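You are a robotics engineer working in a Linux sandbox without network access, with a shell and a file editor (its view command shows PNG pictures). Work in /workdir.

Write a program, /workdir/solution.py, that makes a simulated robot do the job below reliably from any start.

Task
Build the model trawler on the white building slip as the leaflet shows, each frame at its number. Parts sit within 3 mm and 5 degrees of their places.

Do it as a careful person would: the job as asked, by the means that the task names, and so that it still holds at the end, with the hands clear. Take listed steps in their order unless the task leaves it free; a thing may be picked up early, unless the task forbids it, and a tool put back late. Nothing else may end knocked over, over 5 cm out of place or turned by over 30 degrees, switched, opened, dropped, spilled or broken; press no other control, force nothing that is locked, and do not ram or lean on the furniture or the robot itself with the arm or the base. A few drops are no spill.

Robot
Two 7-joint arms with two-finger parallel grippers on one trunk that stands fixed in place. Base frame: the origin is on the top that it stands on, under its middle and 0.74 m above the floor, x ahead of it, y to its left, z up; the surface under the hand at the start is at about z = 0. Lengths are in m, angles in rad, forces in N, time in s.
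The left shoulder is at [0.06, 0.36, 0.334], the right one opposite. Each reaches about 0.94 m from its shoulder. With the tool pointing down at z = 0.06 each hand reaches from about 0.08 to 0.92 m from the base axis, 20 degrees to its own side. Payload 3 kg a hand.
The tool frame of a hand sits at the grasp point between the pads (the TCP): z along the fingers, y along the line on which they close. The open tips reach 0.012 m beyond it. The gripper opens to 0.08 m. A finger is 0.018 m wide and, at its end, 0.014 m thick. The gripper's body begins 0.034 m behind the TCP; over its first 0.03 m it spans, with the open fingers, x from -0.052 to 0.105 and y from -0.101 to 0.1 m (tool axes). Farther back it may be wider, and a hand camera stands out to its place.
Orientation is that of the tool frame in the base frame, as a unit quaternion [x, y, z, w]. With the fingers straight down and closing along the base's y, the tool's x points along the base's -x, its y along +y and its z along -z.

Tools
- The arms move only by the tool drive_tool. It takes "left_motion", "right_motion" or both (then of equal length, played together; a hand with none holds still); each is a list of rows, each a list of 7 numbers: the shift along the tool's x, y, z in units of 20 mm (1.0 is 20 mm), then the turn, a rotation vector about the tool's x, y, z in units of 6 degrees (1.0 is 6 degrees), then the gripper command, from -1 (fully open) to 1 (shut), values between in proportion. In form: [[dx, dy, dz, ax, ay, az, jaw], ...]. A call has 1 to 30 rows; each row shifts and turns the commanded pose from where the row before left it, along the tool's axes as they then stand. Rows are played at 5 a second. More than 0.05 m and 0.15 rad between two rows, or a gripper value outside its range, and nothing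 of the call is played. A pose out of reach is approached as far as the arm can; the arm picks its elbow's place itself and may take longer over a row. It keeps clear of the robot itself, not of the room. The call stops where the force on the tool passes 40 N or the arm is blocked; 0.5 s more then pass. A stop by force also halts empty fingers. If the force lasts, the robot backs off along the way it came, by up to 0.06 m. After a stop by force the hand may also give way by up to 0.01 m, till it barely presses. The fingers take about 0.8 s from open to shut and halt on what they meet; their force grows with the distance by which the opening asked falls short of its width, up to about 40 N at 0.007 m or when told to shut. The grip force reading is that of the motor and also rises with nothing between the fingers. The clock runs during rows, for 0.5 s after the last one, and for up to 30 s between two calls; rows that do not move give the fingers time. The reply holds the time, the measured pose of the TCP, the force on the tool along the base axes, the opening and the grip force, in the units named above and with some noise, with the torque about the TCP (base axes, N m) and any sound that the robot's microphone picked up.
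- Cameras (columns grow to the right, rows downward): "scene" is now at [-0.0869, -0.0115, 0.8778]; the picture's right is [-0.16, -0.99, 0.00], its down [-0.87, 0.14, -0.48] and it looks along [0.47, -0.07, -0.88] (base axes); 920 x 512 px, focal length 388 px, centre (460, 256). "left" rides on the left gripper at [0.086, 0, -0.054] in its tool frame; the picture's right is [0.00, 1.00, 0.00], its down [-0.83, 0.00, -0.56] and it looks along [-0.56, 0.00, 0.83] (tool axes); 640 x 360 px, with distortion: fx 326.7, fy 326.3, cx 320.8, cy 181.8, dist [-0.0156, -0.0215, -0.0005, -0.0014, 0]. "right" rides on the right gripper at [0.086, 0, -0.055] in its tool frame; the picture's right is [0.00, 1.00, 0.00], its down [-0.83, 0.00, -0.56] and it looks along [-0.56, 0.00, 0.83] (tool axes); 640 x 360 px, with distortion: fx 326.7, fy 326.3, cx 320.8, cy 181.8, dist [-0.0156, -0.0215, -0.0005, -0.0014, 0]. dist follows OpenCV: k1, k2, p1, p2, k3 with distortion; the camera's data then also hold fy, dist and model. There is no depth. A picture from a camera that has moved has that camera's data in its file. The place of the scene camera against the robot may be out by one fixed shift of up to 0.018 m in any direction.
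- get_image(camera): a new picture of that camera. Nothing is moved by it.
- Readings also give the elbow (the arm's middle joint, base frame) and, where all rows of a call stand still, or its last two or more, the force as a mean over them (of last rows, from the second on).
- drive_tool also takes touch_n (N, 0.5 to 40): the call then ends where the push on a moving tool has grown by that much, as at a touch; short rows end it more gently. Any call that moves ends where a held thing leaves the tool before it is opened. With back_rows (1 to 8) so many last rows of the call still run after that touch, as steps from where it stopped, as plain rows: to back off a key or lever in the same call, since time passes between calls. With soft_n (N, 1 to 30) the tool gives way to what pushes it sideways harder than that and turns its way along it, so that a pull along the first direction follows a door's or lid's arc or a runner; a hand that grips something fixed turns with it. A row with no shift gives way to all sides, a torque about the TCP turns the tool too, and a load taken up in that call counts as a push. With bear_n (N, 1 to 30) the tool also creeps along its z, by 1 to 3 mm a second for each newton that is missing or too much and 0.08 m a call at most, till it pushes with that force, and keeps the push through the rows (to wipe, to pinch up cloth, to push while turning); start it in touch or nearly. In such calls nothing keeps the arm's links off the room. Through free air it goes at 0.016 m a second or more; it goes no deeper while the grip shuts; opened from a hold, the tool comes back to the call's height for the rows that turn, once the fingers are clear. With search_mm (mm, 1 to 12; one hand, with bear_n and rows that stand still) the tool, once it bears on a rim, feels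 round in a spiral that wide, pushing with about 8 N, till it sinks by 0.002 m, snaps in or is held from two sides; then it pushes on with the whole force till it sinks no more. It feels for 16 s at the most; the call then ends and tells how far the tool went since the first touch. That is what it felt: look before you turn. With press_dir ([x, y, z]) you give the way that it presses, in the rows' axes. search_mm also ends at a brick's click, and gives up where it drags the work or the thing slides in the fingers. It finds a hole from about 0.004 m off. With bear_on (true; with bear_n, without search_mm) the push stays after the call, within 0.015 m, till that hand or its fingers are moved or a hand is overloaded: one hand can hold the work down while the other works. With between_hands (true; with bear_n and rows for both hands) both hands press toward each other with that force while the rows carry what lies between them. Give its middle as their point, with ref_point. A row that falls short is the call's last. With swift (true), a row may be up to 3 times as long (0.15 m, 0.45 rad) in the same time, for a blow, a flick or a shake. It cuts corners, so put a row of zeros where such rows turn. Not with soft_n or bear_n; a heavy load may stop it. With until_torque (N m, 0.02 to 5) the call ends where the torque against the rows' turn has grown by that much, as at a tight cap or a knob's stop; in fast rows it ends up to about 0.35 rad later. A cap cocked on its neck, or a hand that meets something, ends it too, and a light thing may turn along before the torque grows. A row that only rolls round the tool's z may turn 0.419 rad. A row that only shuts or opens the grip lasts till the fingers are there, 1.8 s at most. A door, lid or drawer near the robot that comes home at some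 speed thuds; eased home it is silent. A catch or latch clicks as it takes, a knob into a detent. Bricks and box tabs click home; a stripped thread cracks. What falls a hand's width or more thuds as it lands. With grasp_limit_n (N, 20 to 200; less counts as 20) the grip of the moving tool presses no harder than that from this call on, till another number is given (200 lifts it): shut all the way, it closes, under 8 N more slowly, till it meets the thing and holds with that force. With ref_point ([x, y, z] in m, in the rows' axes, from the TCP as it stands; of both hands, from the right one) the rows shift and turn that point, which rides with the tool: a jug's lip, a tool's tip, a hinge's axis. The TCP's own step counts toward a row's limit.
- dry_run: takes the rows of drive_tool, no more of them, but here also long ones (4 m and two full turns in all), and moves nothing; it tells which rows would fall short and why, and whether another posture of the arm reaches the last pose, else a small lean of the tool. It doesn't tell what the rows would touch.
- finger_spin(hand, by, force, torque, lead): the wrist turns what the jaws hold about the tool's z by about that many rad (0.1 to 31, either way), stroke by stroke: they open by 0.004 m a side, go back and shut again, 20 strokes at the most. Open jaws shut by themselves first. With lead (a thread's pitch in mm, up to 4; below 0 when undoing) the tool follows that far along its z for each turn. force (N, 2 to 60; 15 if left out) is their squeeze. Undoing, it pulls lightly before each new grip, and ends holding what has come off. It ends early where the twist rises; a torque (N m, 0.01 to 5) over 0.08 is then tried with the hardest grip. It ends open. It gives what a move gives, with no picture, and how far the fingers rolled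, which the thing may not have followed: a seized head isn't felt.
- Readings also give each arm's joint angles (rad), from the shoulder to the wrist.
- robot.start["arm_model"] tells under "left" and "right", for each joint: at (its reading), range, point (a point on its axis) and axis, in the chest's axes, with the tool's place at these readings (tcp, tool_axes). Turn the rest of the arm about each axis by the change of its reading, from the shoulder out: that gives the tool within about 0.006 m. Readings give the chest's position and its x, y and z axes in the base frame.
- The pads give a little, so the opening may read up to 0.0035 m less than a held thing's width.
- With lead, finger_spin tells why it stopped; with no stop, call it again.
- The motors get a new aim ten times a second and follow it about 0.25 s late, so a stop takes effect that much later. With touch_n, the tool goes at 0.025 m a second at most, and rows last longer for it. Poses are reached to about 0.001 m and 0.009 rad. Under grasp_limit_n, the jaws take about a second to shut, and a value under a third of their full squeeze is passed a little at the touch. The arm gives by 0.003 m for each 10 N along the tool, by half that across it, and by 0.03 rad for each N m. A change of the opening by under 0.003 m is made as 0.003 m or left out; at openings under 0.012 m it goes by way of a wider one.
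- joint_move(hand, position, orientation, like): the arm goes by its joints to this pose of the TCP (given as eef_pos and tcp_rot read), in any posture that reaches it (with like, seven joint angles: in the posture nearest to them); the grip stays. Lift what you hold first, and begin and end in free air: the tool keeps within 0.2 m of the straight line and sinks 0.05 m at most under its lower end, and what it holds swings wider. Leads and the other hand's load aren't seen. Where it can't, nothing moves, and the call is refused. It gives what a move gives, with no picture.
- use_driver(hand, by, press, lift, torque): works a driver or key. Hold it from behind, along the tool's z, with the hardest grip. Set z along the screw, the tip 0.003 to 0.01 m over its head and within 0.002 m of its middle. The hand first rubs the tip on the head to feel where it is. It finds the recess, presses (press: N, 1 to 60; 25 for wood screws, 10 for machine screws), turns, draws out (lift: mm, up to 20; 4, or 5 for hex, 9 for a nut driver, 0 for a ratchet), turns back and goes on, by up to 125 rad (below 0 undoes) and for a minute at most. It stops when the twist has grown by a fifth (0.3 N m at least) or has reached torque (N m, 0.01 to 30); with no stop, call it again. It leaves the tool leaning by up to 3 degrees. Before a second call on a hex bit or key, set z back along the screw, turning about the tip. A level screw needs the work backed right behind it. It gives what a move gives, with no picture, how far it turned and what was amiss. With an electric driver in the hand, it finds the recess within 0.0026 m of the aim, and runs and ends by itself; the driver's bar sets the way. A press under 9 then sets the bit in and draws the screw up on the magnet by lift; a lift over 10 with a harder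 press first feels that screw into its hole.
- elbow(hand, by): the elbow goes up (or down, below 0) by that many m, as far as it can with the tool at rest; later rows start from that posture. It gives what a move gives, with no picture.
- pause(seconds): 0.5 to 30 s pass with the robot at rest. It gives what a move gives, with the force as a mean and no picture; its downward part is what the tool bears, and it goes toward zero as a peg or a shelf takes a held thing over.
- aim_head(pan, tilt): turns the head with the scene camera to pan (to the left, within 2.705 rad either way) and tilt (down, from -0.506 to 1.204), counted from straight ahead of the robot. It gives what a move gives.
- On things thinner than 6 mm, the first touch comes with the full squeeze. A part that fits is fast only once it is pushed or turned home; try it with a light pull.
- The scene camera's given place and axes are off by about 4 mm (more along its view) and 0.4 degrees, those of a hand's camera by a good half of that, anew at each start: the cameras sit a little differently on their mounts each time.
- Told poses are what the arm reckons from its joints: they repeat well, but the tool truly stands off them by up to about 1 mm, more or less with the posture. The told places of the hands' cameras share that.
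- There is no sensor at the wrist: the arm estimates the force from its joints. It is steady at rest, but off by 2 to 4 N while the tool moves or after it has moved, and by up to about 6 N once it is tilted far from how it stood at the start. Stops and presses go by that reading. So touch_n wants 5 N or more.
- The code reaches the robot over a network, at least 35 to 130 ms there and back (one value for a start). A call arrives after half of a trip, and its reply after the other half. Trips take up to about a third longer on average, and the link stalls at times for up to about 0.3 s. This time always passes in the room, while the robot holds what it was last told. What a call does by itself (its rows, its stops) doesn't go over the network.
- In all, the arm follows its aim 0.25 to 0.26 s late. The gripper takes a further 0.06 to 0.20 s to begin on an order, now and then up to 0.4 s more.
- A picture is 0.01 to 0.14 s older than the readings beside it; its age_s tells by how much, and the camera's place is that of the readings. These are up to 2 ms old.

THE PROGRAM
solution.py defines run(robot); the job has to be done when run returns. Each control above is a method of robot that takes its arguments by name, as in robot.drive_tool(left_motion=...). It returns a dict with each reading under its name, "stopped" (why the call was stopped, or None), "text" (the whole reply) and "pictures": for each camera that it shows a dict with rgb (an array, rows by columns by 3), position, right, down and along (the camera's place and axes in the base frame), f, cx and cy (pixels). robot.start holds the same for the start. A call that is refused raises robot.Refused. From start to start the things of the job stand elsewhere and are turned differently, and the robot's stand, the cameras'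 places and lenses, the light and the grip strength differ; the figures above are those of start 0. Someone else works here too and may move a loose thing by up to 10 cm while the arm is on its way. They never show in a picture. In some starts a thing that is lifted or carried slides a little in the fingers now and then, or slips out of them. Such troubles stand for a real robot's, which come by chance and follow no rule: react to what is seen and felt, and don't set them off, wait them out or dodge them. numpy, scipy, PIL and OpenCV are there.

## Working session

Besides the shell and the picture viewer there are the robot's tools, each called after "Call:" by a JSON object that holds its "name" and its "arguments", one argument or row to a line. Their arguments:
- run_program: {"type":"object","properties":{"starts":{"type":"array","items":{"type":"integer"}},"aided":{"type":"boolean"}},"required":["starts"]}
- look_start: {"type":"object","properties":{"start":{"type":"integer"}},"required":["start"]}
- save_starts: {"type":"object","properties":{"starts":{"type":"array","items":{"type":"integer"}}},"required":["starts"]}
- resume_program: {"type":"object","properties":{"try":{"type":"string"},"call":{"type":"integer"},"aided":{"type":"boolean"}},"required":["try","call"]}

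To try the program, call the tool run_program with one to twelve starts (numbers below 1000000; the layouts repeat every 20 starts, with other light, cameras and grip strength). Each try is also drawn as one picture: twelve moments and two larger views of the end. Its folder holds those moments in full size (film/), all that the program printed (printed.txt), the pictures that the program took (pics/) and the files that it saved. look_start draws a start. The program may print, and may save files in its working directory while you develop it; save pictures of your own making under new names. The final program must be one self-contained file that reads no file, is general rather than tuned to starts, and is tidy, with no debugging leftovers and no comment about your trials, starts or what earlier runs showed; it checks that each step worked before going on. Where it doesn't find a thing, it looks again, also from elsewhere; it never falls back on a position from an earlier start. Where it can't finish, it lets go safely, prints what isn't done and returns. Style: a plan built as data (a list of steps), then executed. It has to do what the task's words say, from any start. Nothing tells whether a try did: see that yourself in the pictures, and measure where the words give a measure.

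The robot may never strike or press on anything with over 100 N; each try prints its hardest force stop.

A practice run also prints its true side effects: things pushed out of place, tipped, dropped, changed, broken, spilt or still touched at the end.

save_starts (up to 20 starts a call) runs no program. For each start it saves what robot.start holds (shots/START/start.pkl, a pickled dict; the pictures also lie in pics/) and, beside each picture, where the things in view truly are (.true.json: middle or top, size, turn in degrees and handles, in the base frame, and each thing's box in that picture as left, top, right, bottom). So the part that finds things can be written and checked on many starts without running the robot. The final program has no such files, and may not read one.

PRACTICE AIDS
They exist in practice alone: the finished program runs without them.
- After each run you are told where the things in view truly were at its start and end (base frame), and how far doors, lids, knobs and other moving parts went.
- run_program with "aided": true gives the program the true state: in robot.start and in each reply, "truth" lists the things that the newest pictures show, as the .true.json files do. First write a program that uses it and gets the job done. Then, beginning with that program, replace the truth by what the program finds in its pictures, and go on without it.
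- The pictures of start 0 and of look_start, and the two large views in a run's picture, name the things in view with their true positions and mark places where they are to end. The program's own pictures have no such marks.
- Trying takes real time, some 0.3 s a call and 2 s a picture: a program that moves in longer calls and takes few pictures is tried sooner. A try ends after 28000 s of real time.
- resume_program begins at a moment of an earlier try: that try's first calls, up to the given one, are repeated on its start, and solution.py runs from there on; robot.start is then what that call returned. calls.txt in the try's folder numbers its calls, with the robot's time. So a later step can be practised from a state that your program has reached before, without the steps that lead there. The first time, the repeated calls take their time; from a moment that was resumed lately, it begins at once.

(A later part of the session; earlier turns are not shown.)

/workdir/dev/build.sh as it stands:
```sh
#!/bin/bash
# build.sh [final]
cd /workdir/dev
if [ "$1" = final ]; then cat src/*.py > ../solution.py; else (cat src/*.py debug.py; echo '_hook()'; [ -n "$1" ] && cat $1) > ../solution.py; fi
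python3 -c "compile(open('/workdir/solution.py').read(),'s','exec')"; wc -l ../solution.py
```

```bash
cd /workdir/dev && cat src/75_choice.py
```

```text
# --------------------------------------------------------- choosing a grasp

# How much wider than the part the fingers open, the margin that they then keep from things, and the cost of that.
PICK_SPARES = ((26, 3, 0), (18, 2, 0.3), (12, 1, 0.6), (8, 0, 0.9), (4, -1, 3))
PUT_SPARES = ((40, 6, 0), (24, 3, 0), (16, 2, 0), (12, 1, 0.3), (9, 0, 0.6), (3.5, -1, 1.5))


def finger_room(relief, way, width, spares, slack=0):
    """The cost of tightness along a way of tool poses, and the widest opening for which the gripper has room there."""
    body = np.vstack(apply_each(way, BODY_POINTS))
    if way[0, 2, 2] < 0 and relief.room(body, 2) >= 3:
        for spare, margin, cost in spares:
            opening = min(width + spare, WIDE_OPEN)
            if relief.room(apply_each(way, finger_points(opening)), margin).min() > 0.5 - slack:
                return cost + 0.6 * (relief.room(body, 12) < 8) + 0.8 * (relief.room(body, 6) < 3), opening
    return np.inf, 0


def lead_in(tool, by=25):
    """The pose from which the fingers come down to a grasp, along their pads."""
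    return shifted(tool, by * unit(EZ - tool[2, 1] * tool[:3, 1]))


def clears_part(part, grasp, opening):
    """Whether the gripper gets to the grasp, and shuts there, without meeting the part elsewhere."""
    tool, skin = part.pose @ grasp.approach, part.shape.skin
    way = [tool, lead_in(tool, 12)] + [shifted(lead_in(tool), rise * EZ) for rise in (0, 15, 35)]
    return (room_by_gripper(apply(inv(grasp.tool), skin), grasp.width + 2) > 0
            and all(room_by_gripper(apply(inv(T) @ part.pose, skin), min(opening, WIDE_OPEN)) > 1 for T in way))


def hold_room(relief, part, grasp):
    """Like finger_room for a fallen part, under which the fingers may reach; the relief is that of all else."""
    tool, slack = part.pose @ grasp.approach, 1.5 * grasp.grounded
    if relief.room(apply(tool, finger_points(grasp.width + 2)), -1) < -slack:
        return np.inf, 0
    spares = (spare for spare in PICK_SPARES if clears_part(part, grasp, grasp.width + spare[0]))
    return finger_room(relief, np.array([tool, lead_in(tool)]), grasp.width, spares, slack)


def rise_over(relief, tools, points):
    """How far the points (tool axes) have to rise from each tool pose to be free to travel."""
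    return np.maximum(HEADROOM + 2 - relief.room(apply_each(tools, points), 12), 20)


def hovering(site, tool, points, least=0.0):
    """The tool pose raised till the points (tool axes) are free to travel."""
    return shifted(tool, max(rise_over(site.airspace(), tool[None], points)[0], least) * EZ)


def reach_cost(hand, relief, tools, starts, wanted):
    """The arm's strain at each wanted tool pose and at the pose from which it goes there."""
    costs = np.full(len(tools), np.inf)
    if wanted.any():
        first, strain = hand.arm.solve(starts[wanted])
        second, more = hand.arm.solve(tools[wanted], first)
        for postures in (first, second):
            reached, _, joints = hand.arm.forward(postures)
            strain[relief.room_for_arm(reached, joints).min(0) < 5] = np.inf
        costs[wanted] = strain + more
    return costs


def access(site, part, at, grasps, spares):
    """The cost of each grasp for each hand with the part at that pose, and the openings that have room there."""
    relief, others, air = site.relief(part, extra=[Thing(part.shape, at)]), site.relief(part), site.airspace(part)
    tools = at @ np.reshape([grasp.approach for grasp in grasps], (-1, 4, 4))
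    rooms = [finger_room(relief, tool[None], grasp.width, spares) if grasp.askew is None
             else hold_room(others, part, grasp) for grasp, tool in zip(grasps, tools)]
    costs, openings = np.reshape(rooms, (-1, 2)).T
    rises = np.maximum(rise_over(air, tools, finger_points(30)), rise_over(air, at[None], part.shape.outline))
    starts = shifted(tools, rises[:, None] * EZ)
    return costs + [reach_cost(hand, relief, tools, starts, np.isfinite(costs)) for hand in site.hands], openings


def pick_costs(site, part, grasps):
    """The cost of picking the part up by hand and grasp, and the openings; a grasp costs more each time it is tried."""
    costs, openings = access(site, part, part.pose, grasps, PICK_SPARES)
    costs += [grasp.cost + 0.7 * sum((np.abs(grasp.approach - T) < (0.3, 0.3, 0.3, 10)).all() for T in part.tried)
              for grasp in grasps]
    return costs + [[0.4 * hand.at_home] for hand in site.hands], openings


def put_costs(site, part, grasps):
    """The cost of seating the part by hand, way round and grasp, and the openings for letting go."""
    ways = [replace(grasp, tool=pose(R=rot(EZ, angle)) @ grasp.tool) for angle in part.twins for grasp in grasps]
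    costs, openings = access(site, part, site.hull @ part.seat, ways, PUT_SPARES)
    return costs.reshape(2, len(part.twins), -1), openings.reshape(len(part.twins), -1)


def cheapest(costs, count=1):
    """The indices of the lowest finite costs."""
    return [np.unravel_index(i, costs.shape) for i in np.argsort(costs, axis=None)[:count] if costs.flat[i] < np.inf]


def is_covered(site, part):
    """Whether another part reaches over this one, so that it would be lifted along."""
    own, others = (Relief(things).grown[0] for things in ([part], set(site.things(part)) & set(site.parts)))
    return cv2.erode(np.uint8((own > 0) & (others > own + 2)), np.ones((3, 3))).any()


def plan_pick(site, part):
    """Hand, grasp and opening for picking the part up: to seat it, else to hand it over, else to lay it elsewhere."""
    if is_covered(site, part):
        return None
    costs, openings = pick_costs(site, part, part.grasps)
    for h, i in cheapest(costs + put_costs(site, part, part.grasps)[0].min(1)):
        return site.hands[h], part.grasps[i], openings[i]
    for grasps in (part.grasps + holds(part), holds(part, SKEWS)):
        costs, openings = pick_costs(site, part, grasps)
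        for h, i, *_ in plan_handovers(site, part, grasps, costs) or cheapest(costs):
            return site.hands[h], grasps[i], openings[i]
    return None


def can_sweep(relief, points, shifts, margin, least_room):
    """Whether the points have room all the way to each of a row of shifts."""
    return np.minimum.accumulate(relief.room(points + shifts[:, None], margin)) > least_room


def open_holds(site, part):
    """The gripper's points at the plainest holds that a hand could take if the part lay free."""
    grasps = [g for g in holds(part, depths=DEPTHS[:1], tilts=(0, 12, 25, 40)) if clears_part(part, g, g.width + 12)]
    tools = part.pose @ np.reshape([grasp.tool for grasp in grasps], (-1, 4, 4))
    strain = np.min([reach_cost(hand, site.relief(), tools, tools, tools[:, 2, 2] < 0) for hand in site.hands], 0)
    return [np.vstack([apply(tool, BODY_POINTS) - 4.5 * EZ, apply(tool, finger_points(grasp.width + 8)[::2])])
            for grasp, tool in itertools.compress(zip(grasps, tools), strain < np.inf)]


def push_lines(site, part):
    """Rows of shifts along which the part can slide, about square to its sides, with how much each would free it."""
    relief, grippers = site.relief(part), open_holds(site, part)
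    skin, rim = apply(part.pose, part.shape.skin), apply(part.pose, part.shape.outline[::2])
    loose = skin[relief.room(skin[:, None], -1) > -2]
    axes = [unit(axis * (1, 1, 0)) for axis in part.pose[:3, :3].T if abs(axis[2]) < 0.8]
    for axis, sign, turn in itertools.product(axes, (1, -1), either_way(0, 3, 8, 16, 30)):
        shifts = np.arange(0, 121, 2.5)[:, None] * (rot(EZ, turn) @ axis) * sign
        lengths, moved = np.linalg.norm(shifts, axis=1), rim + shifts[:, None]
        choices = (lengths > 3) * sum(relief.room(points + shifts[:, None], margin) > -1.5
                                      for points in grippers for margin in (0, 4))
        crowding = sum((relief.heights(moved, margin) > rim[:, 2].min() + 5).mean(1) for margin in (5, 15, 30))
        overhang = (relief.heights(moved) < BOARD_TOP / 2).mean(1)
        costs = 8 / (4 + choices) + crowding + overhang + lengths / (400 - 7 * abs(turn))
        yield shifts, (costs[0] - gaussian_filter1d(costs, 1.5)) * (lengths > 3) * can_sweep(relief, loose, shifts, -1, -2.5)


def behind(relief, part, shifts):
    """Tool poses from which the shut fingers push the part low down, towards its balance."""
    own, gripper, way = Relief([part]), gripper_points(0), unit(shifts[-1])
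    balance, skin = apply(part.pose, part.shape.balance), apply(part.pose, part.shape.skin)
    lane = skin[np.abs((skin - balance) @ np.cross(way, EZ)) < 10]
    rear = lane[lane @ way < (lane @ way).min() + 6]
    start = (balance + ((rear[0] - balance) @ way - 70) * way) * (1, 1, 0) + rear[:, 2].min() * EZ
    for yaw, pitch in itertools.product(range(0, 360, 15), (0, 20, 35, -15)):
        points = gripper @ tool_down(yaw, pitch).T
        place = start - points[:, 2].min() * EZ
        place += shifts[max(can_sweep(own, place + points[::2], shifts, 2, -0.1).sum() - 1, 0)]
        rise = max(-relief.room(place + points, 2), 0)
        if rise < np.ptp(rear[:, 2]) - 2:
            yield pose(place + (rise + 0.7) * EZ, tool_down(yaw, pitch))


def plan_push(site, part):
    """Hand, tool pose and shift for pushing the part to where it lies freer."""
    relief, gripper, options = site.relief(part), gripper_points(0), []
    for shifts, gains in push_lines(site, part):
        for tool in behind(relief, part, shifts) if gains.max() > 0.1 else []:
            within_reach = gains * can_sweep(relief, apply(tool, gripper), shifts, 2, 0)
            if within_reach.max() > 0.1:
                edgeways = 1 - np.abs(unit(shifts[-1]) @ tool[:3, :2]).max()
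                options.append((edgeways - within_reach.max(), tool, shifts[within_reach.argmax()]))
    if options:
        costs, tools, shifts = map(np.array, zip(*options))
        starts = shifted(tools, rise_over(site.airspace(), tools, gripper)[:, None] * EZ)
        for h, i in cheapest(costs + [reach_cost(hand, relief, tools, starts, costs < np.inf) for hand in site.hands]):
            return site.hands[h], tools[i], shifts[i]
    raise Blocked(f"no hand can get at the {part.name}")


def plan_put(site, hand):
    """Settles which way round the held part goes in; returns the opening for letting go, or None if it cannot."""
    part = hand.load
    costs, openings = put_costs(site, part, [Grasp(inv(hand.held), hand.width, 0)])
    for twin, _ in cheapest(costs[site.hands.index(hand)]):
        hand.hold(part, hand.held @ pose(R=rot(EZ, -part.twins[twin])), hand.width)
        return openings[twin, 0]
    return None


MEETING = np.array([380.0, 0, 270])
STAND_OFF = pose((0, 0, -65))   # from where a hand reaches for a part that the other one holds
RELAY_SPARE = 20.0


def room_between(holds, grasps):
    """How far two grippers on one part stay apart, for each hold of the giver and each grasp of the taker."""
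    def one_way(these, those):
        clouds = np.array([apply(g.tool, gripper_points(g.width + RELAY_SPARE)) for g in those], np.float32)
        return np.array([room_by_gripper(apply(inv(g.tool), clouds), g.width) for g in these])

    return np.minimum(one_way(holds, grasps), one_way(grasps, holds).T)


def plan_meeting(site, giver, hold, grasp):
    """The pose of the part at which the two hands meet most easily, and the strain there."""
    relief = site.airspace()
    mine, yours = hold.tool[:3, 2], grasp.tool[:3, 2]
    across = turn_onto(unit(yours - mine), giver.side * EY)
    R = np.array([rot(EZ, yaw) @ rot(EX, bank) @ rot(EY, roll) @ across
                  for yaw in (0, -30, 30) for bank in (0, -15, 15) for roll in range(0, 360, 20)])
    places = poses(MEETING - R @ (hold.tool + grasp.tool)[:3, 3] / 2, R)
    costs = np.where((R @ (mine + yours))[:, 2] < 0.1, 0, np.inf)
    for hand, tools in ((giver, places @ hold.tool), (giver.other, places @ grasp.tool)):
        costs += reach_cost(hand, relief, tools, tools @ STAND_OFF, np.isfinite(costs))
    return places[costs.argmin()], costs.min()


def plan_handovers(site, part, holds, hold_costs):
    """Handovers, the best first: the numbers of the giver and of its hold, the taker's grasp and the part's pose."""
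    grasp_costs = put_costs(site, part, part.grasps)[0].min(1) + [grasp.cost for grasp in part.grasps]
    rows, columns = ([i for i, in cheapest(costs.min(0), 80)] for costs in (hold_costs, grasp_costs))
    if not rows or not columns:
        return []
    room = room_between([holds[i] for i in rows], [part.grasps[j] for j in columns])
    crowding = np.where(room > 3, 12 / np.maximum(room, 3), np.inf)
    costs, options = hold_costs[:, rows, None] + grasp_costs[::-1, None, columns] + crowding, []
    for h, i, j in cheapest(costs, 16):
        grasp = part.grasps[columns[j]]
        place, strain = plan_meeting(site, site.hands[h], holds[rows[i]], grasp)
        options.append((costs[h, i, j] + strain, (h, rows[i], grasp, place)))
    return [plan for cost, plan in sorted(options, key=lambda option: option[0]) if cost < np.inf]


def plan_rest(site, hand):
    """The tool pose at which the held part rests on a free spot of the board, or as close over it as can be."""
    part, relief = hand.load, site.relief()
    spots = apply(site.board.pose, list(itertools.product(range(-330, 331, 30), range(-150, 151, 30), [0])))
    steady = min((rest[2] for rest in part.rests), key=lambda v: round(hand.held[2, :3] @ v, 1) - 0.5 * v[2])
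    levels = [turn_onto(part.pose[:3, :3] @ steady, EZ) @ hand.pose[:3, :3], DOWN]
    tools = np.concatenate([poses(spots, rot(EZ, yaw) @ level) for level in levels for yaw in range(0, 360, 45)])
    outline = apply(hand.held, part.shape.outline[::2])
    tools[:, 2, 3] -= relief.room(apply_each(tools, np.vstack([outline, gripper_points(hand.width + 16)])), 4)
    load = apply_each(tools, outline)
    costs = (load[..., 2].min(1) - BOARD_TOP) / 3 + np.repeat((0, 2), len(tools) // 2)
    costs += np.maximum(-hand.side * tools[:, 1, 3], 0) / 150
    costs += sum(1.0 * (relief.heights(load, margin).max(1) > BOARD_TOP + 2) for margin in (5, 12, 20, 30, 45, 65))
    costs[relief.heights(load).min(1) < BOARD_TOP / 2] = np.inf
    starts = shifted(tools, rise_over(site.airspace(), tools, hand.points)[:, None] * EZ)
    for i in cheapest(costs + reach_cost(hand, relief, tools, starts, np.isfinite(costs))):
        return tools[i]
    raise Trouble(f"there is no free spot for the {part.name}")
```

```bash
cd /workdir/dev && cat src/80_work.py src/90_plan.py
```

```text
# ------------------------------------------------------- picking and placing

# Sideways offsets at which a part is offered to its seat, in rings around the aim.
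OFFERS = [(0, 0)] + circle(0, 0, 0.7, 6) + circle(0, 0, 1.4, 10) + circle(0, 0, 2.1, 16)


def close_on(hand, part, grasp):
    """Shuts the fingers on the part, which squares itself to them."""
    opening = hand.asked
    hand.squeeze(grasp.width)
    for _ in range(2):
        if hand.opening > grasp.width + 0.7:    # it is wedged aslant
            hand.grip(min(hand.opening + 5, opening))
            hand.squeeze(grasp.width)
    if not max(grasp.width - 4.5, 2) < hand.opening < grasp.width + 2:
        hand.grip(opening)
        raise Trouble(f"the fingers did not close on the {part.name} as planned")
    miss = inv(hand.pose) @ part.pose @ grasp.tool
    squared = nudge(np.r_[miss[:3, 3], rotvec(miss[:3, :3])] * (1, 0, 1, 0, 1, 0))
    hand.hold(part, squared @ inv(grasp.tool), grasp.width)


def reach_for(site, hand, part, approach, opening, grounded):
    """Brings the fingers to a pose in the part's axes, after making sure from right above that it is still there."""
    points = np.vstack([gripper_points(opening), finger_points(hand.opening)])
    try:
        site.travel(hand, hovering(site, lead_in(part.pose @ approach), points, 15))
    finally:
        part.sure = False
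    hand.grip(opening)
    seen = fit_one(part.shape, part.pose, [hand.snap()], site.things(part), (2, 2, 0.3, 0.3, 0.3, 2))
    if not seen.sound or part.off(seen.pose) > 5:
        raise Trouble(f"the {part.name} is not where it was")
    part.pose, part.tried = seen.pose, (*part.tried, approach)
    tool = part.pose @ approach
    if not hand.glide((lead_in(tool), 5), (tool, 4), touch=7) and gap(hand.pose, tool)[0] > 2:
        raise Trouble(f"the fingers met something on their way to the {part.name}")
    if grounded:
        hand.glide((shifted(tool, -5 * EZ), 0.6), touch=5)
        hand.glide((shifted(hand.aim, 0.5 * EZ), 1))


def push(site, part):
    """Pushes a part that cannot be picked up where it lies, and finds it again."""
    hand, tool, shift = plan_push(site, part)
    reach_for(site, hand, part, inv(part.pose) @ tool, 0, True)
    start = hand.aim
    hand.glide((shifted(start, shift + 3 * unit(shift) + 0.5 * EZ), 3), touch=7)
    moved = (hand.pose - start)[:3, 3] * (1, 1, 0)
    hand.glide((shifted(hand.aim, 2 * EZ - 2 * unit(shift)), 3))
    part.pose = shifted(part.pose, moved - 3 * unit(shift))
    site.locate(part)


def pick_up(site, part, pushes=3):
    """Lifts the part, after pushing it free if need be."""
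    plan = plan_pick(site, part)
    if plan:
        hand, grasp, opening = plan
        reach_for(site, hand, part, grasp.approach, opening, grasp.grounded)
        close_on(hand, part, grasp)
        hand.glide((hovering(site, hand.aim, hand.points), 8))
    elif pushes:
        push(site, part)
        pick_up(site, part, pushes - 1)
    else:
        raise Blocked(f"the {part.name} does not come free")


def pads(hand):
    """Axes between the pads: x level, y the closing axis, z downward."""
    closing = hand.pose[:3, 1]
    level = unit(np.cross(closing, 0.01 * hand.pose[:3, 2] - EZ))
    return pose(hand.pose[:3, 3], np.c_[level, closing, np.cross(level, closing)])


def after_slides(hand, slides):
    """Poses of the held part after slides between the pads: sideways, downward and by an angle."""
    aside, sunk, turn = np.array(list(slides), float).T[..., None]
    return pads(hand) @ poses(aside * EX + sunk * EZ, from_rotvec(turn * EY)) @ inv(pads(hand)) @ hand.load.pose


def around_load(site, hand):
    return site.things(hand.load) + [Thing(BODY, hand.pose), *fingers_at(hand.pose, hand.opening)]


def fit_load(site, hand, views, starts, spread=(0.7, 1, 0.7, 0.2, 0.7, 0.2)):
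    """The best fit of the held part from any of the given poses."""
    fits = [fit([Thing(hand.load.shape, T)], views, around_load(site, hand), pads(hand), spread) for T in starts]
    best, start = max(zip(fits, starts), key=lambda pair: pair[0].merit)
    return replace(best, pose=best.pose @ inv(pads(hand)) @ start)


def sits_as_gripped(site, hand, view):
    """Whether the hand's own view shows the part where it should be in the fingers."""
    kept = fit_load(site, hand, [view], [hand.load.pose])
    starts = after_slides(hand, itertools.product([0], (0, 6), either_way(0, 9, 20)))
    slid = fit_load(site, hand, [view], starts, (0.7, 1, 3, 0.2, 4, 0.2))
    if not kept.sound or slid.merit > kept.merit + 0.06 and hand.load.off(slid.pose) > 3:
        return False
    hand.hold(hand.load, shifted(hand.held, kept.change[1] * EY), hand.width)
    return True


def measure_load(site, hand, views):
    """Finds from both cameras' views how the part sits in the fingers; tells whether they show it."""
    part = hand.load
    guesses = after_slides(hand, RNG.normal((0, 4, 0), (9, 7, 45), (6000, 3)))
    scores = sum(Evidence(view, part.shape, around_load(site, hand)).blur(2).score(guesses) for view in views)
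    starts = [*after_slides(hand, [(0, 0, 0), (0, 7, 0)]), *distinct(part.shape, guesses, scores, 5, 8)[0]]
    kept = fit_load(site, hand, views, [part.pose])
    slid = fit_load(site, hand, views, starts, (3, 0.7, 3, 1, 4, 1))
    if slid.merit > max(kept.merit + 0.04, 0.33) and part.off(slid.pose) > 2:
        hand.hold(part, inv(hand.pose) @ slid.pose, hand.width)
    return max(kept.merit, slid.merit) > 0.33


def inspect_load(site, hand):
    """Lets the other hand look at the held part and at the slip from the side."""
    part = hand.load
    closing = math.degrees(math.atan2(hand.pose[1, 1], hand.pose[0, 1]))
    site.in_doubt = True
    for angles in (either_way(0, 30, 150, 180), either_way(55, 125)):
        target = (apply(part.pose, part.shape.middle) + hand.pose[:3, 3]) / 2 - 10 * EZ
        views = [site.look(target, 240, [closing + angle for angle in angles], -25, [hand.other]), hand.snap()]
        site.follow_board(views)
        if measure_load(site, hand, views):
            return
        site.travel(hand, shifted(hand.aim, 35 * EZ))
    raise Trouble(f"the {part.name} cannot be made out in the fingers")


def insert(site, hand, patience):
    """Lowers the held part into its seat by feel; tells whether the hand got there."""
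    part, axes = hand.load, site.hull[:3, :3]
    home = site.hull @ part.seat @ inv(hand.held)

    def above(height, x=0.0, y=0.0):
        return shifted(home, axes @ (x, y, height))

    def offset():
        return (hand.pose - home)[:3, 3] @ axes

    def is_in():
        return offset()[2] < min(0.4 * part.entry, 8)

    hand.glide((above(part.entry + 10), 8), (above(part.entry + 5), 3), touch=6)
    for k, (x, y) in enumerate(OFFERS[:3 if part.sturdy else patience]):
        if k:
            hand.glide((shifted(hand.aim, 2 * axes[:, 2]), 3), (above(offset()[2] + 2, x, y), 3))
        hand.glide((above(-1.5, x, y), 3), touch=6)
        if part.sturdy and not is_in():
            hand.feel_around(1.5 + k, -axes[:, 2])
        elif offset()[2] < -1.2:
            hand.glide((above(-7, x, y), 1), touch=5)
        if is_in():
            along, _, height = offset()
            hand.hold(part, inv(above(height - np.clip(height, -1, 1), along)) @ site.hull @ part.seat, hand.width)
            return True
    return False


def let_go(site, hand, opening):
    """Stands the hull upright by the held part, opens the fingers and draws them away."""
    part = hand.load
    site.move_hull(site.upright)
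    hand.glide((shifted(site.hull @ part.seat @ inv(hand.held), 0.3 * EZ), 1.5))
    hand.load, part.pose, part.placed = None, site.hull @ part.seat, True
    hand.grip(opening)
    hand.glide((shifted(hand.aim, 12 * EZ), 4), (hovering(site, hand.aim, hand.points, 35), 10))


def present(site):
    """Brings the held part above its seat, in the other hand if need be; returns the opening for letting go there."""
    for _ in range(3):
        hand = site.holder
        opening = plan_put(site, hand)
        if opening:
            site.travel(hand, hovering(site, site.hull @ hand.load.seat @ inv(hand.held), hand.points))
            return opening
        hand_over(site, hand)
    raise Trouble(f"neither hand gets a good hold of the {site.holder.load.name}")


def seat(site, part):
    """Carries the held part to the hull, seats it and lets go; returns a view of it."""
    for attempt, patience in enumerate((17, 17, 33)):
        opening, view = present(site), site.holder.snap()
        if attempt or not (sits_as_gripped(site, site.holder, view) and site.measure_hull([view], part.onto)):
            inspect_load(site, site.holder)
            opening = present(site)
            if not site.measure_hull([site.holder.snap()], part.onto):
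                raise Trouble("the slip is not where it was")
        hand = site.holder
        if insert(site, hand, patience):
            let_go(site, hand, opening)
            return hand.snap()
        hand.glide((shifted(hand.aim, (part.entry + 3) * site.hull[:3, 2]), 5))
    raise Trouble(f"the {part.name} does not go into its seat")


def hand_over(site, giver):
    """Passes the held part to the other hand, which takes it so that it can be seated."""
    part, taker = giver.load, giver.other
    hold = Grasp(inv(giver.held), giver.width, 0)
    plans = plan_handovers(site, part, [hold], np.array([[0 if hand is giver else np.inf] for hand in site.hands]))
    if not plans:
        raise Trouble(f"the {part.name} has to be laid down and taken anew")
    _, _, grasp, place = plans[0]
    site.travel(giver, place @ hold.tool)
    taker.grip(WIDE_OPEN)
    site.travel(taker, part.pose @ grasp.tool @ STAND_OFF)
    waiting = taker.aim
    try:
        if not measure_load(site, giver, [giver.snap(), taker.snap()]):
            raise Trouble(f"the {part.name} does not sit in the fingers as it should")
        tool = part.pose @ grasp.tool
        taker.grip(grasp.width + RELAY_SPARE)
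        if not taker.glide((tool @ pose((0, 0, -45)), 5), (tool, 4), touch=9):
            raise Trouble(f"the fingers met something on their way to the {part.name}")
        close_on(taker, part, grasp)
    except Trouble:
        taker.glide((waiting, 8))
        raise
    giver.load = None
    giver.grip(min(hold.width + 12, WIDE_OPEN))
    giver.glide((giver.aim @ STAND_OFF, 8))


def set_down(site):
    """Lays what a hand holds on a free spot of the board."""
    hand = site.holder
    if not hand:
        return
    part, tool = hand.load, plan_rest(site, hand)
    site.travel(hand, hovering(site, tool, hand.points))
    hand.glide((shifted(tool, 20 * EZ), 5), (shifted(tool, -6 * EZ), 2), touch=6)
    hand.load, part.sure = None, False
    hand.grip(min(hand.width + 16, WIDE_OPEN))
    hand.rise_clear(site.airspace())


def is_seated(site, part, views):
    site.measure_hull(views, part.onto)
    seen = fit_one(part.shape, part.pose, views, site.things(part), (1.5, 1.5, 1.5, 2, 2, 2))
    return seen.sound and part.is_at(seen.pose)


def confirm(site, part):
    """Makes sure from two sides that the part sits in its place."""
    if not is_seated(site, part, site.look_around(apply(part.pose, part.shape.middle), 180, ignoring=site.built)):
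        part.placed = part.sure = False
        raise Trouble(f"the {part.name} does not sit in its place")


def install(site, part):
    set_down(site)
    if site.in_doubt:
        site.check_board()
    if not part.sure:
        site.locate(part)
        part.placed = part.is_at(site.hull @ part.seat)
    if not part.placed:
        pick_up(site, part)
        if not is_seated(site, part, [seat(site, part)]) or "stringer" in part.name:
            confirm(site, part)


def right_hull(site, handle):
    """Stands the hull upright by pinching a part on top of it where that belongs."""
    grasps = [grasp for grasp in handle.grasps if abs(grasp.tool[1, 1]) > 0.99]
    costs, openings = access(site, handle, handle.pose, grasps, PUT_SPARES[:2])
    for h, i in cheapest(costs + [grasp.cost for grasp in grasps]):
        hand = site.hands[h]
        site.travel(hand, hovering(site, handle.pose @ grasps[i].tool, hand.points, 40))
        hand.grip(openings[i])
        if hand.glide((handle.pose @ grasps[i].tool, 4), touch=7):
            hand.squeeze(grasps[i].width)
            site.move_hull(site.upright)
            hand.glide((handle.pose @ grasps[i].tool, 1))
            hand.grip(grasps[i].width + 4, openings[i])
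        hand.glide((hovering(site, hand.aim, hand.points, 40), 8))


def inspect_boat(site):
    """Checks that the hull stands upright and that the parts in sight are in place, and mends what is not."""
    views = site.look_around(apply(site.hull, (0, 0, SHEER)), 240, 3, ignoring=site.built)
    site.measure_hull(views)
    if abs(site.lean) > 0.9:
        right_hull(site, next(part for part in site.parts if part.onto))
        raise Trouble("the hull was leaning")
    for part in site.parts:
        if part.onto and not (part.placed and is_seated(site, part, views)):
            if part.placed:
                confirm(site, part)
            else:
                install(site, part)
                raise Trouble(f"the {part.name} had to be seated again")


# ---------------------------------------------------------------- the plan

@dataclass
class Step:
    stage: int  # steps of one stage may be done in any order
    title: str
    action: object
    arguments: tuple = ()
    tries: int = 3


def find_missing(site):
    for part in site.parts:
        if not part.sure:
            site.locate(part)


def clear_hands(site):
    set_down(site)
    for hand in sorted(site.hands, key=lambda h: h.at_home):
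        site.park(hand)


def make_plan(site):
    plan = [Step(0, "survey the table", Site.survey), Step(1, "find all parts", find_missing)]
    for stage, parts in enumerate(site.kit, 2):
        plan += [Step(stage, f"seat the {part.name}", install, (part,), 12) for part in parts]
    return plan + [Step(plan[-1].stage + 1, "inspect the boat", inspect_boat, tries=6)]


def carry_out(site, plan):
    """Works through the steps till one runs out of tries; returns those that are not done."""
    plan = list(plan)
    while plan and plan[0].tries:
        step = plan.pop(0)
        step.tries -= 1
        try:
            step.action(site, *step.arguments)
        except Trouble as trouble:
            print(f"{step.title}: {trouble}")
            site.in_doubt = True
            peers = sum(other.stage == step.stage for other in plan)
            plan.insert(peers if isinstance(trouble, Blocked) else 0, step)
    return plan


def run(robot):
    site = Site(robot)
    undone = carry_out(site, make_plan(site))
    undone += carry_out(site, [Step(0, "take the hands away", clear_hands)])
    print("Not done: " + "; ".join(step.title for step in undone) if undone else "The trawler is built.")
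```

```bash
cd /workdir/dev && ./build.sh final && grep -n "truth\|open(\|imwrite\|pickle" ../solution.py; cat debug.py | head -80; awk 'length>120{print FILENAME": "FNR": "length}' src/*.py
```

```text
2324 ../solution.py


# ================= development hooks (not part of the final program)
import pickle as _pk, time as _tm, sys as _sys, traceback as _tb
np.set_printoptions(precision=2,suppress=True,linewidth=200)
_D={'n':0,'calls':0,'log':None,'site':None,'truth':[],'quiet':0,'t':0}
def _log(*a):
    if _D['log'] is None: _D['log']=open('log.txt','w')
    print(f"#{_D['calls']} t{_D['t']:.0f}",*a,file=_D['log'],flush=True)
def _say(T): return f"{T[:3,3].round(1)} yaw {math.degrees(math.atan2(T[1,0],T[0,0])):.1f} tilt {math.degrees(math.acos(min(1,abs(T[2,2])))):.1f}"
def _fs(f): return f"s{f.support:.2f} m{f.match:.2f} n{f.points}"
def _wrap(owner,name,after=None,before=None):
    f=owner[name] if isinstance(owner,dict) else getattr(owner,name)
    def g(*a,**k):
        if before: before(*a,**k)
        r=f(*a,**k)
        if after: after(r,*a,**k)
        return r
    if isinstance(owner,dict): owner[name]=g
    else: setattr(owner,name,g)
_G=globals()
def _name(shape):
    s=_D['site']
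    return next((getattr(t,'name',n) for t,n in [(s.board,'board'),(s.slip,'slip'),(s.leaflet,'leaflet')]+[(p,'') for p in s.parts] if t.shape is shape),'?')
def _state(s):
    return dict(poses=[t.pose for t in (s.board,s.leaflet,s.slip)],hull=s.hull,parts=[{k:v for k,v in vars(p).items() if k in('pose','sure','placed')} for p in s.parts],
        stands=[(next(i for i,p in enumerate(s.parts) if p.stand is t.shape),t.pose) for t in s.stands],
        hands=[dict(offset=h.camera.offset,casts=h.camera.casts[:6],aim=h.aim,asked=h.asked,load=s.parts.index(h.load) if h.load else None,held=h.held,width=h.width) for h in s.hands])
def _restore(s,d):
    for t,T in zip((s.board,s.leaflet,s.slip),d['poses']): t.pose=T
    s.hull=d['hull']; s.stands=[Thing(s.parts[i].stand,T) for i,T in d['stands']]
    for p,v in zip(s.parts,d['parts']): vars(p).update(v)
    for h,v in zip(s.hands,d['hands']):
        h.camera.offset,h.camera.casts,h.aim,h.asked,h.held,h.width=v['offset'],list(v['casts']),v['aim'],v['asked'],v['held'],v['width']; h.load=None if v['load'] is None else s.parts[v['load']]
def _snap(self):
    a=self.rig.robot.get_image(camera=self.name); _D['calls']+=1; _D['truth']=a.get('truth',[])
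    why=[f.name for f in _tb.extract_stack()[:-1] if f.name not in('g','look','look_around','<listcomp>')][-1]
    p=dict(a['pictures'][self.name]); p['png']=cv2.imencode('.png',np.asarray(p.pop('rgb'),np.uint8))[1]
    _pk.dump(dict(pictures={self.name:p},truth=_D['truth'],state={k:v for k,v in self.rig.readings.items() if k not in('pictures','truth')},site=_state(_D['site']),call=_D['calls']),open(f"{_D['n']:03d}_{self.name}_{why}.pkl",'wb'))
    _log('SNAP',_D['n'],self.name,why,_truths()); _D['n']+=1
    return View(a['pictures'][self.name],self.camera,self.pose,self.opening)
def _truths():
    p=_D.get('part'); out=''
    if p is None or p.pose is None: return out
    for q in dict.fromkeys([p,_D['site'].parts[0]]):
        c=apply(q.pose,q.shape.middle); ts=[t for t in _D['truth'] if q.name.split()[0 if 'frame' in q.name or 'deck' in q.name else -1] in t['name']]
        if ts:
            t=min(ts,key=lambda t:np.linalg.norm(np.array(t['centre'])*1000-c)); out+=f" TRUE {q.name} d{(np.array(t['centre'])*1000-c).round(1)} yaw {t.get('yaw')} tilt {t.get('tilt',0)}"
    return out
def _called(r,rig,control,**k):
    s=[l for l in rig.readings.get('text','').split('\n') if l.startswith('stops so far')]
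    if s and s!=_D.get('stops'): _D['stops']=s; _log('!!TROUBLE FORCESTOP in next call',control,s[0],r)
    _D['calls']+=1; _D['t']=rig.readings['time_s']; _D['last']=control[0]+('T' if 'touch_n' in k else 'S' if 'search_mm' in k else '')
def _arr(h,goal,stopped,may): _log(' ',_D['last'],h.name[0],goal[:3,3].round(1),'err',(h.pose-goal)[:3,3].round(1),rotvec((h.pose@inv(goal))[:3,:3]).round(1),'F',h.reading('contact_force'),f'w{h.opening:.1f}',(stopped or '')[20:70])
def _fit(r,things,views,scene,frame,*a,**k):
    if not _D['quiet']: _log('  FIT',_name(things[0].shape) if len(things)==1 else 'hull',_fs(r),'d',r.change,_say(r.pose))
def _q(*a,**k): _D['quiet']=1; _D['t0']=_tm.process_time()
def _ident(r,shape,*a,**k): _D['quiet']=0; _log('IDENT',_name(shape),f"{_tm.process_time()-_D['t0']:.1f}s",' | '.join(_fs(f)+' '+_say(f.pose) for f in r[:3]))
def _step(title,site,part=None):
    _D['part']=part
    _log('=== STEP',part.name if part else title); _pk.dump(_state(site),open(f"state_{_D['calls']:03d}.pk",'wb'))
def _tr(self,*a): Exception.__init__(self,*a); _log('refused' if 'refused' in a[0] else '!!TROUBLE',*a)
def _hook():
    Hand.snap=_snap; Trouble.__init__=_tr
    _wrap(Rig,'call',_called); _wrap(Hand,'_arrived',before=_arr); _wrap(_G,'fit',_fit); _wrap(_G,'identify',_ident,_q)
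    for n in ('install','find_missing','inspect_boat','clear_hands'): _wrap(_G,n,before=lambda *a,n=n:_step(n,*a))
    _wrap(Hand,'grip',lambda r,h,*a:_log('  grip',a,f'{h.opening:.1f}',h.reading('grip_force'),'F',h.reading('contact_force')))
    _wrap(Site,'shift_of',lambda r,s,b,*a:abs(r-np.eye(4)).max()>0 and _log('>> SHIFT',_name(b.shape),(r@b.pose-b.pose)[:2,3].round(1).tolist(),round(rotvec(r[:3,:3])[2],1)))
    _wrap(Site,'__init__',lambda r,s,*a:_D.update(site=s))
    _wrap(_G,'calibrate',lambda r,c,*a:_log('CAL',c.offset[:3,3],_say(r[0]),r[1]))
    _gs=lambda g:f"at {g.tool[:3,3]} x {g.tool[:3,0]} z {g.tool[:3,2]} w {g.width} cost {g.cost:.2f} {'' if g.askew is None else 'hold skew %.0f'%gap(g.askew,g.tool)[1]} {'grounded'*g.grounded}"
    _wrap(_G,'plan_pick',lambda m,s,p:m and _log('PLAN',p.name,_say(p.pose),m[0].name,_gs(m[1]),'open',m[2]))
    _wrap(_G,'plan_push',lambda m,s,p:_log('>> PUSH',m[0].name[0],m[2].round()[:2].tolist()))
    _wrap(_G,'plan_handovers',lambda m,*a:_log('RELAY',m and (m[0][0],_gs(m[0][2]),m[0][3][:3].ravel())))
    for n in ('insert','is_seated','sits_as_gripped','measure_load','plan_put'): _wrap(_G,n,lambda r,*a,n=n,**k:_log(n.upper(),r))
    _wrap(_G,'fit_load',lambda f,s,h,v,*a:(_D.update(quiet=0),_log('  LOAD',len(v),_fs(f),f'merit {f.merit:.2f} off {h.load.off(f.pose):.1f} d',apply(f.pose,h.load.shape.middle)-apply(h.load.pose,h.load.shape.middle),rotvec((inv(h.pose)@f.pose@inv(h.held))[:3,:3]))),_q)
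    for n in ('hand_over','set_down','let_go','inspect_load','right_hull'): _wrap(_G,n,before=lambda s,*a,n=n,**k:(n!='set_down' or s.holder) and _log('>>',n))
src/10_shapes.py: 138: 124
src/30_search.py: 32: 123
src/30_search.py: 105: 122
src/50_hand.py: 215: 121
src/70_site.py: 247: 121
src/70_site.py: 253: 121
src/75_choice.py: 144: 125
```

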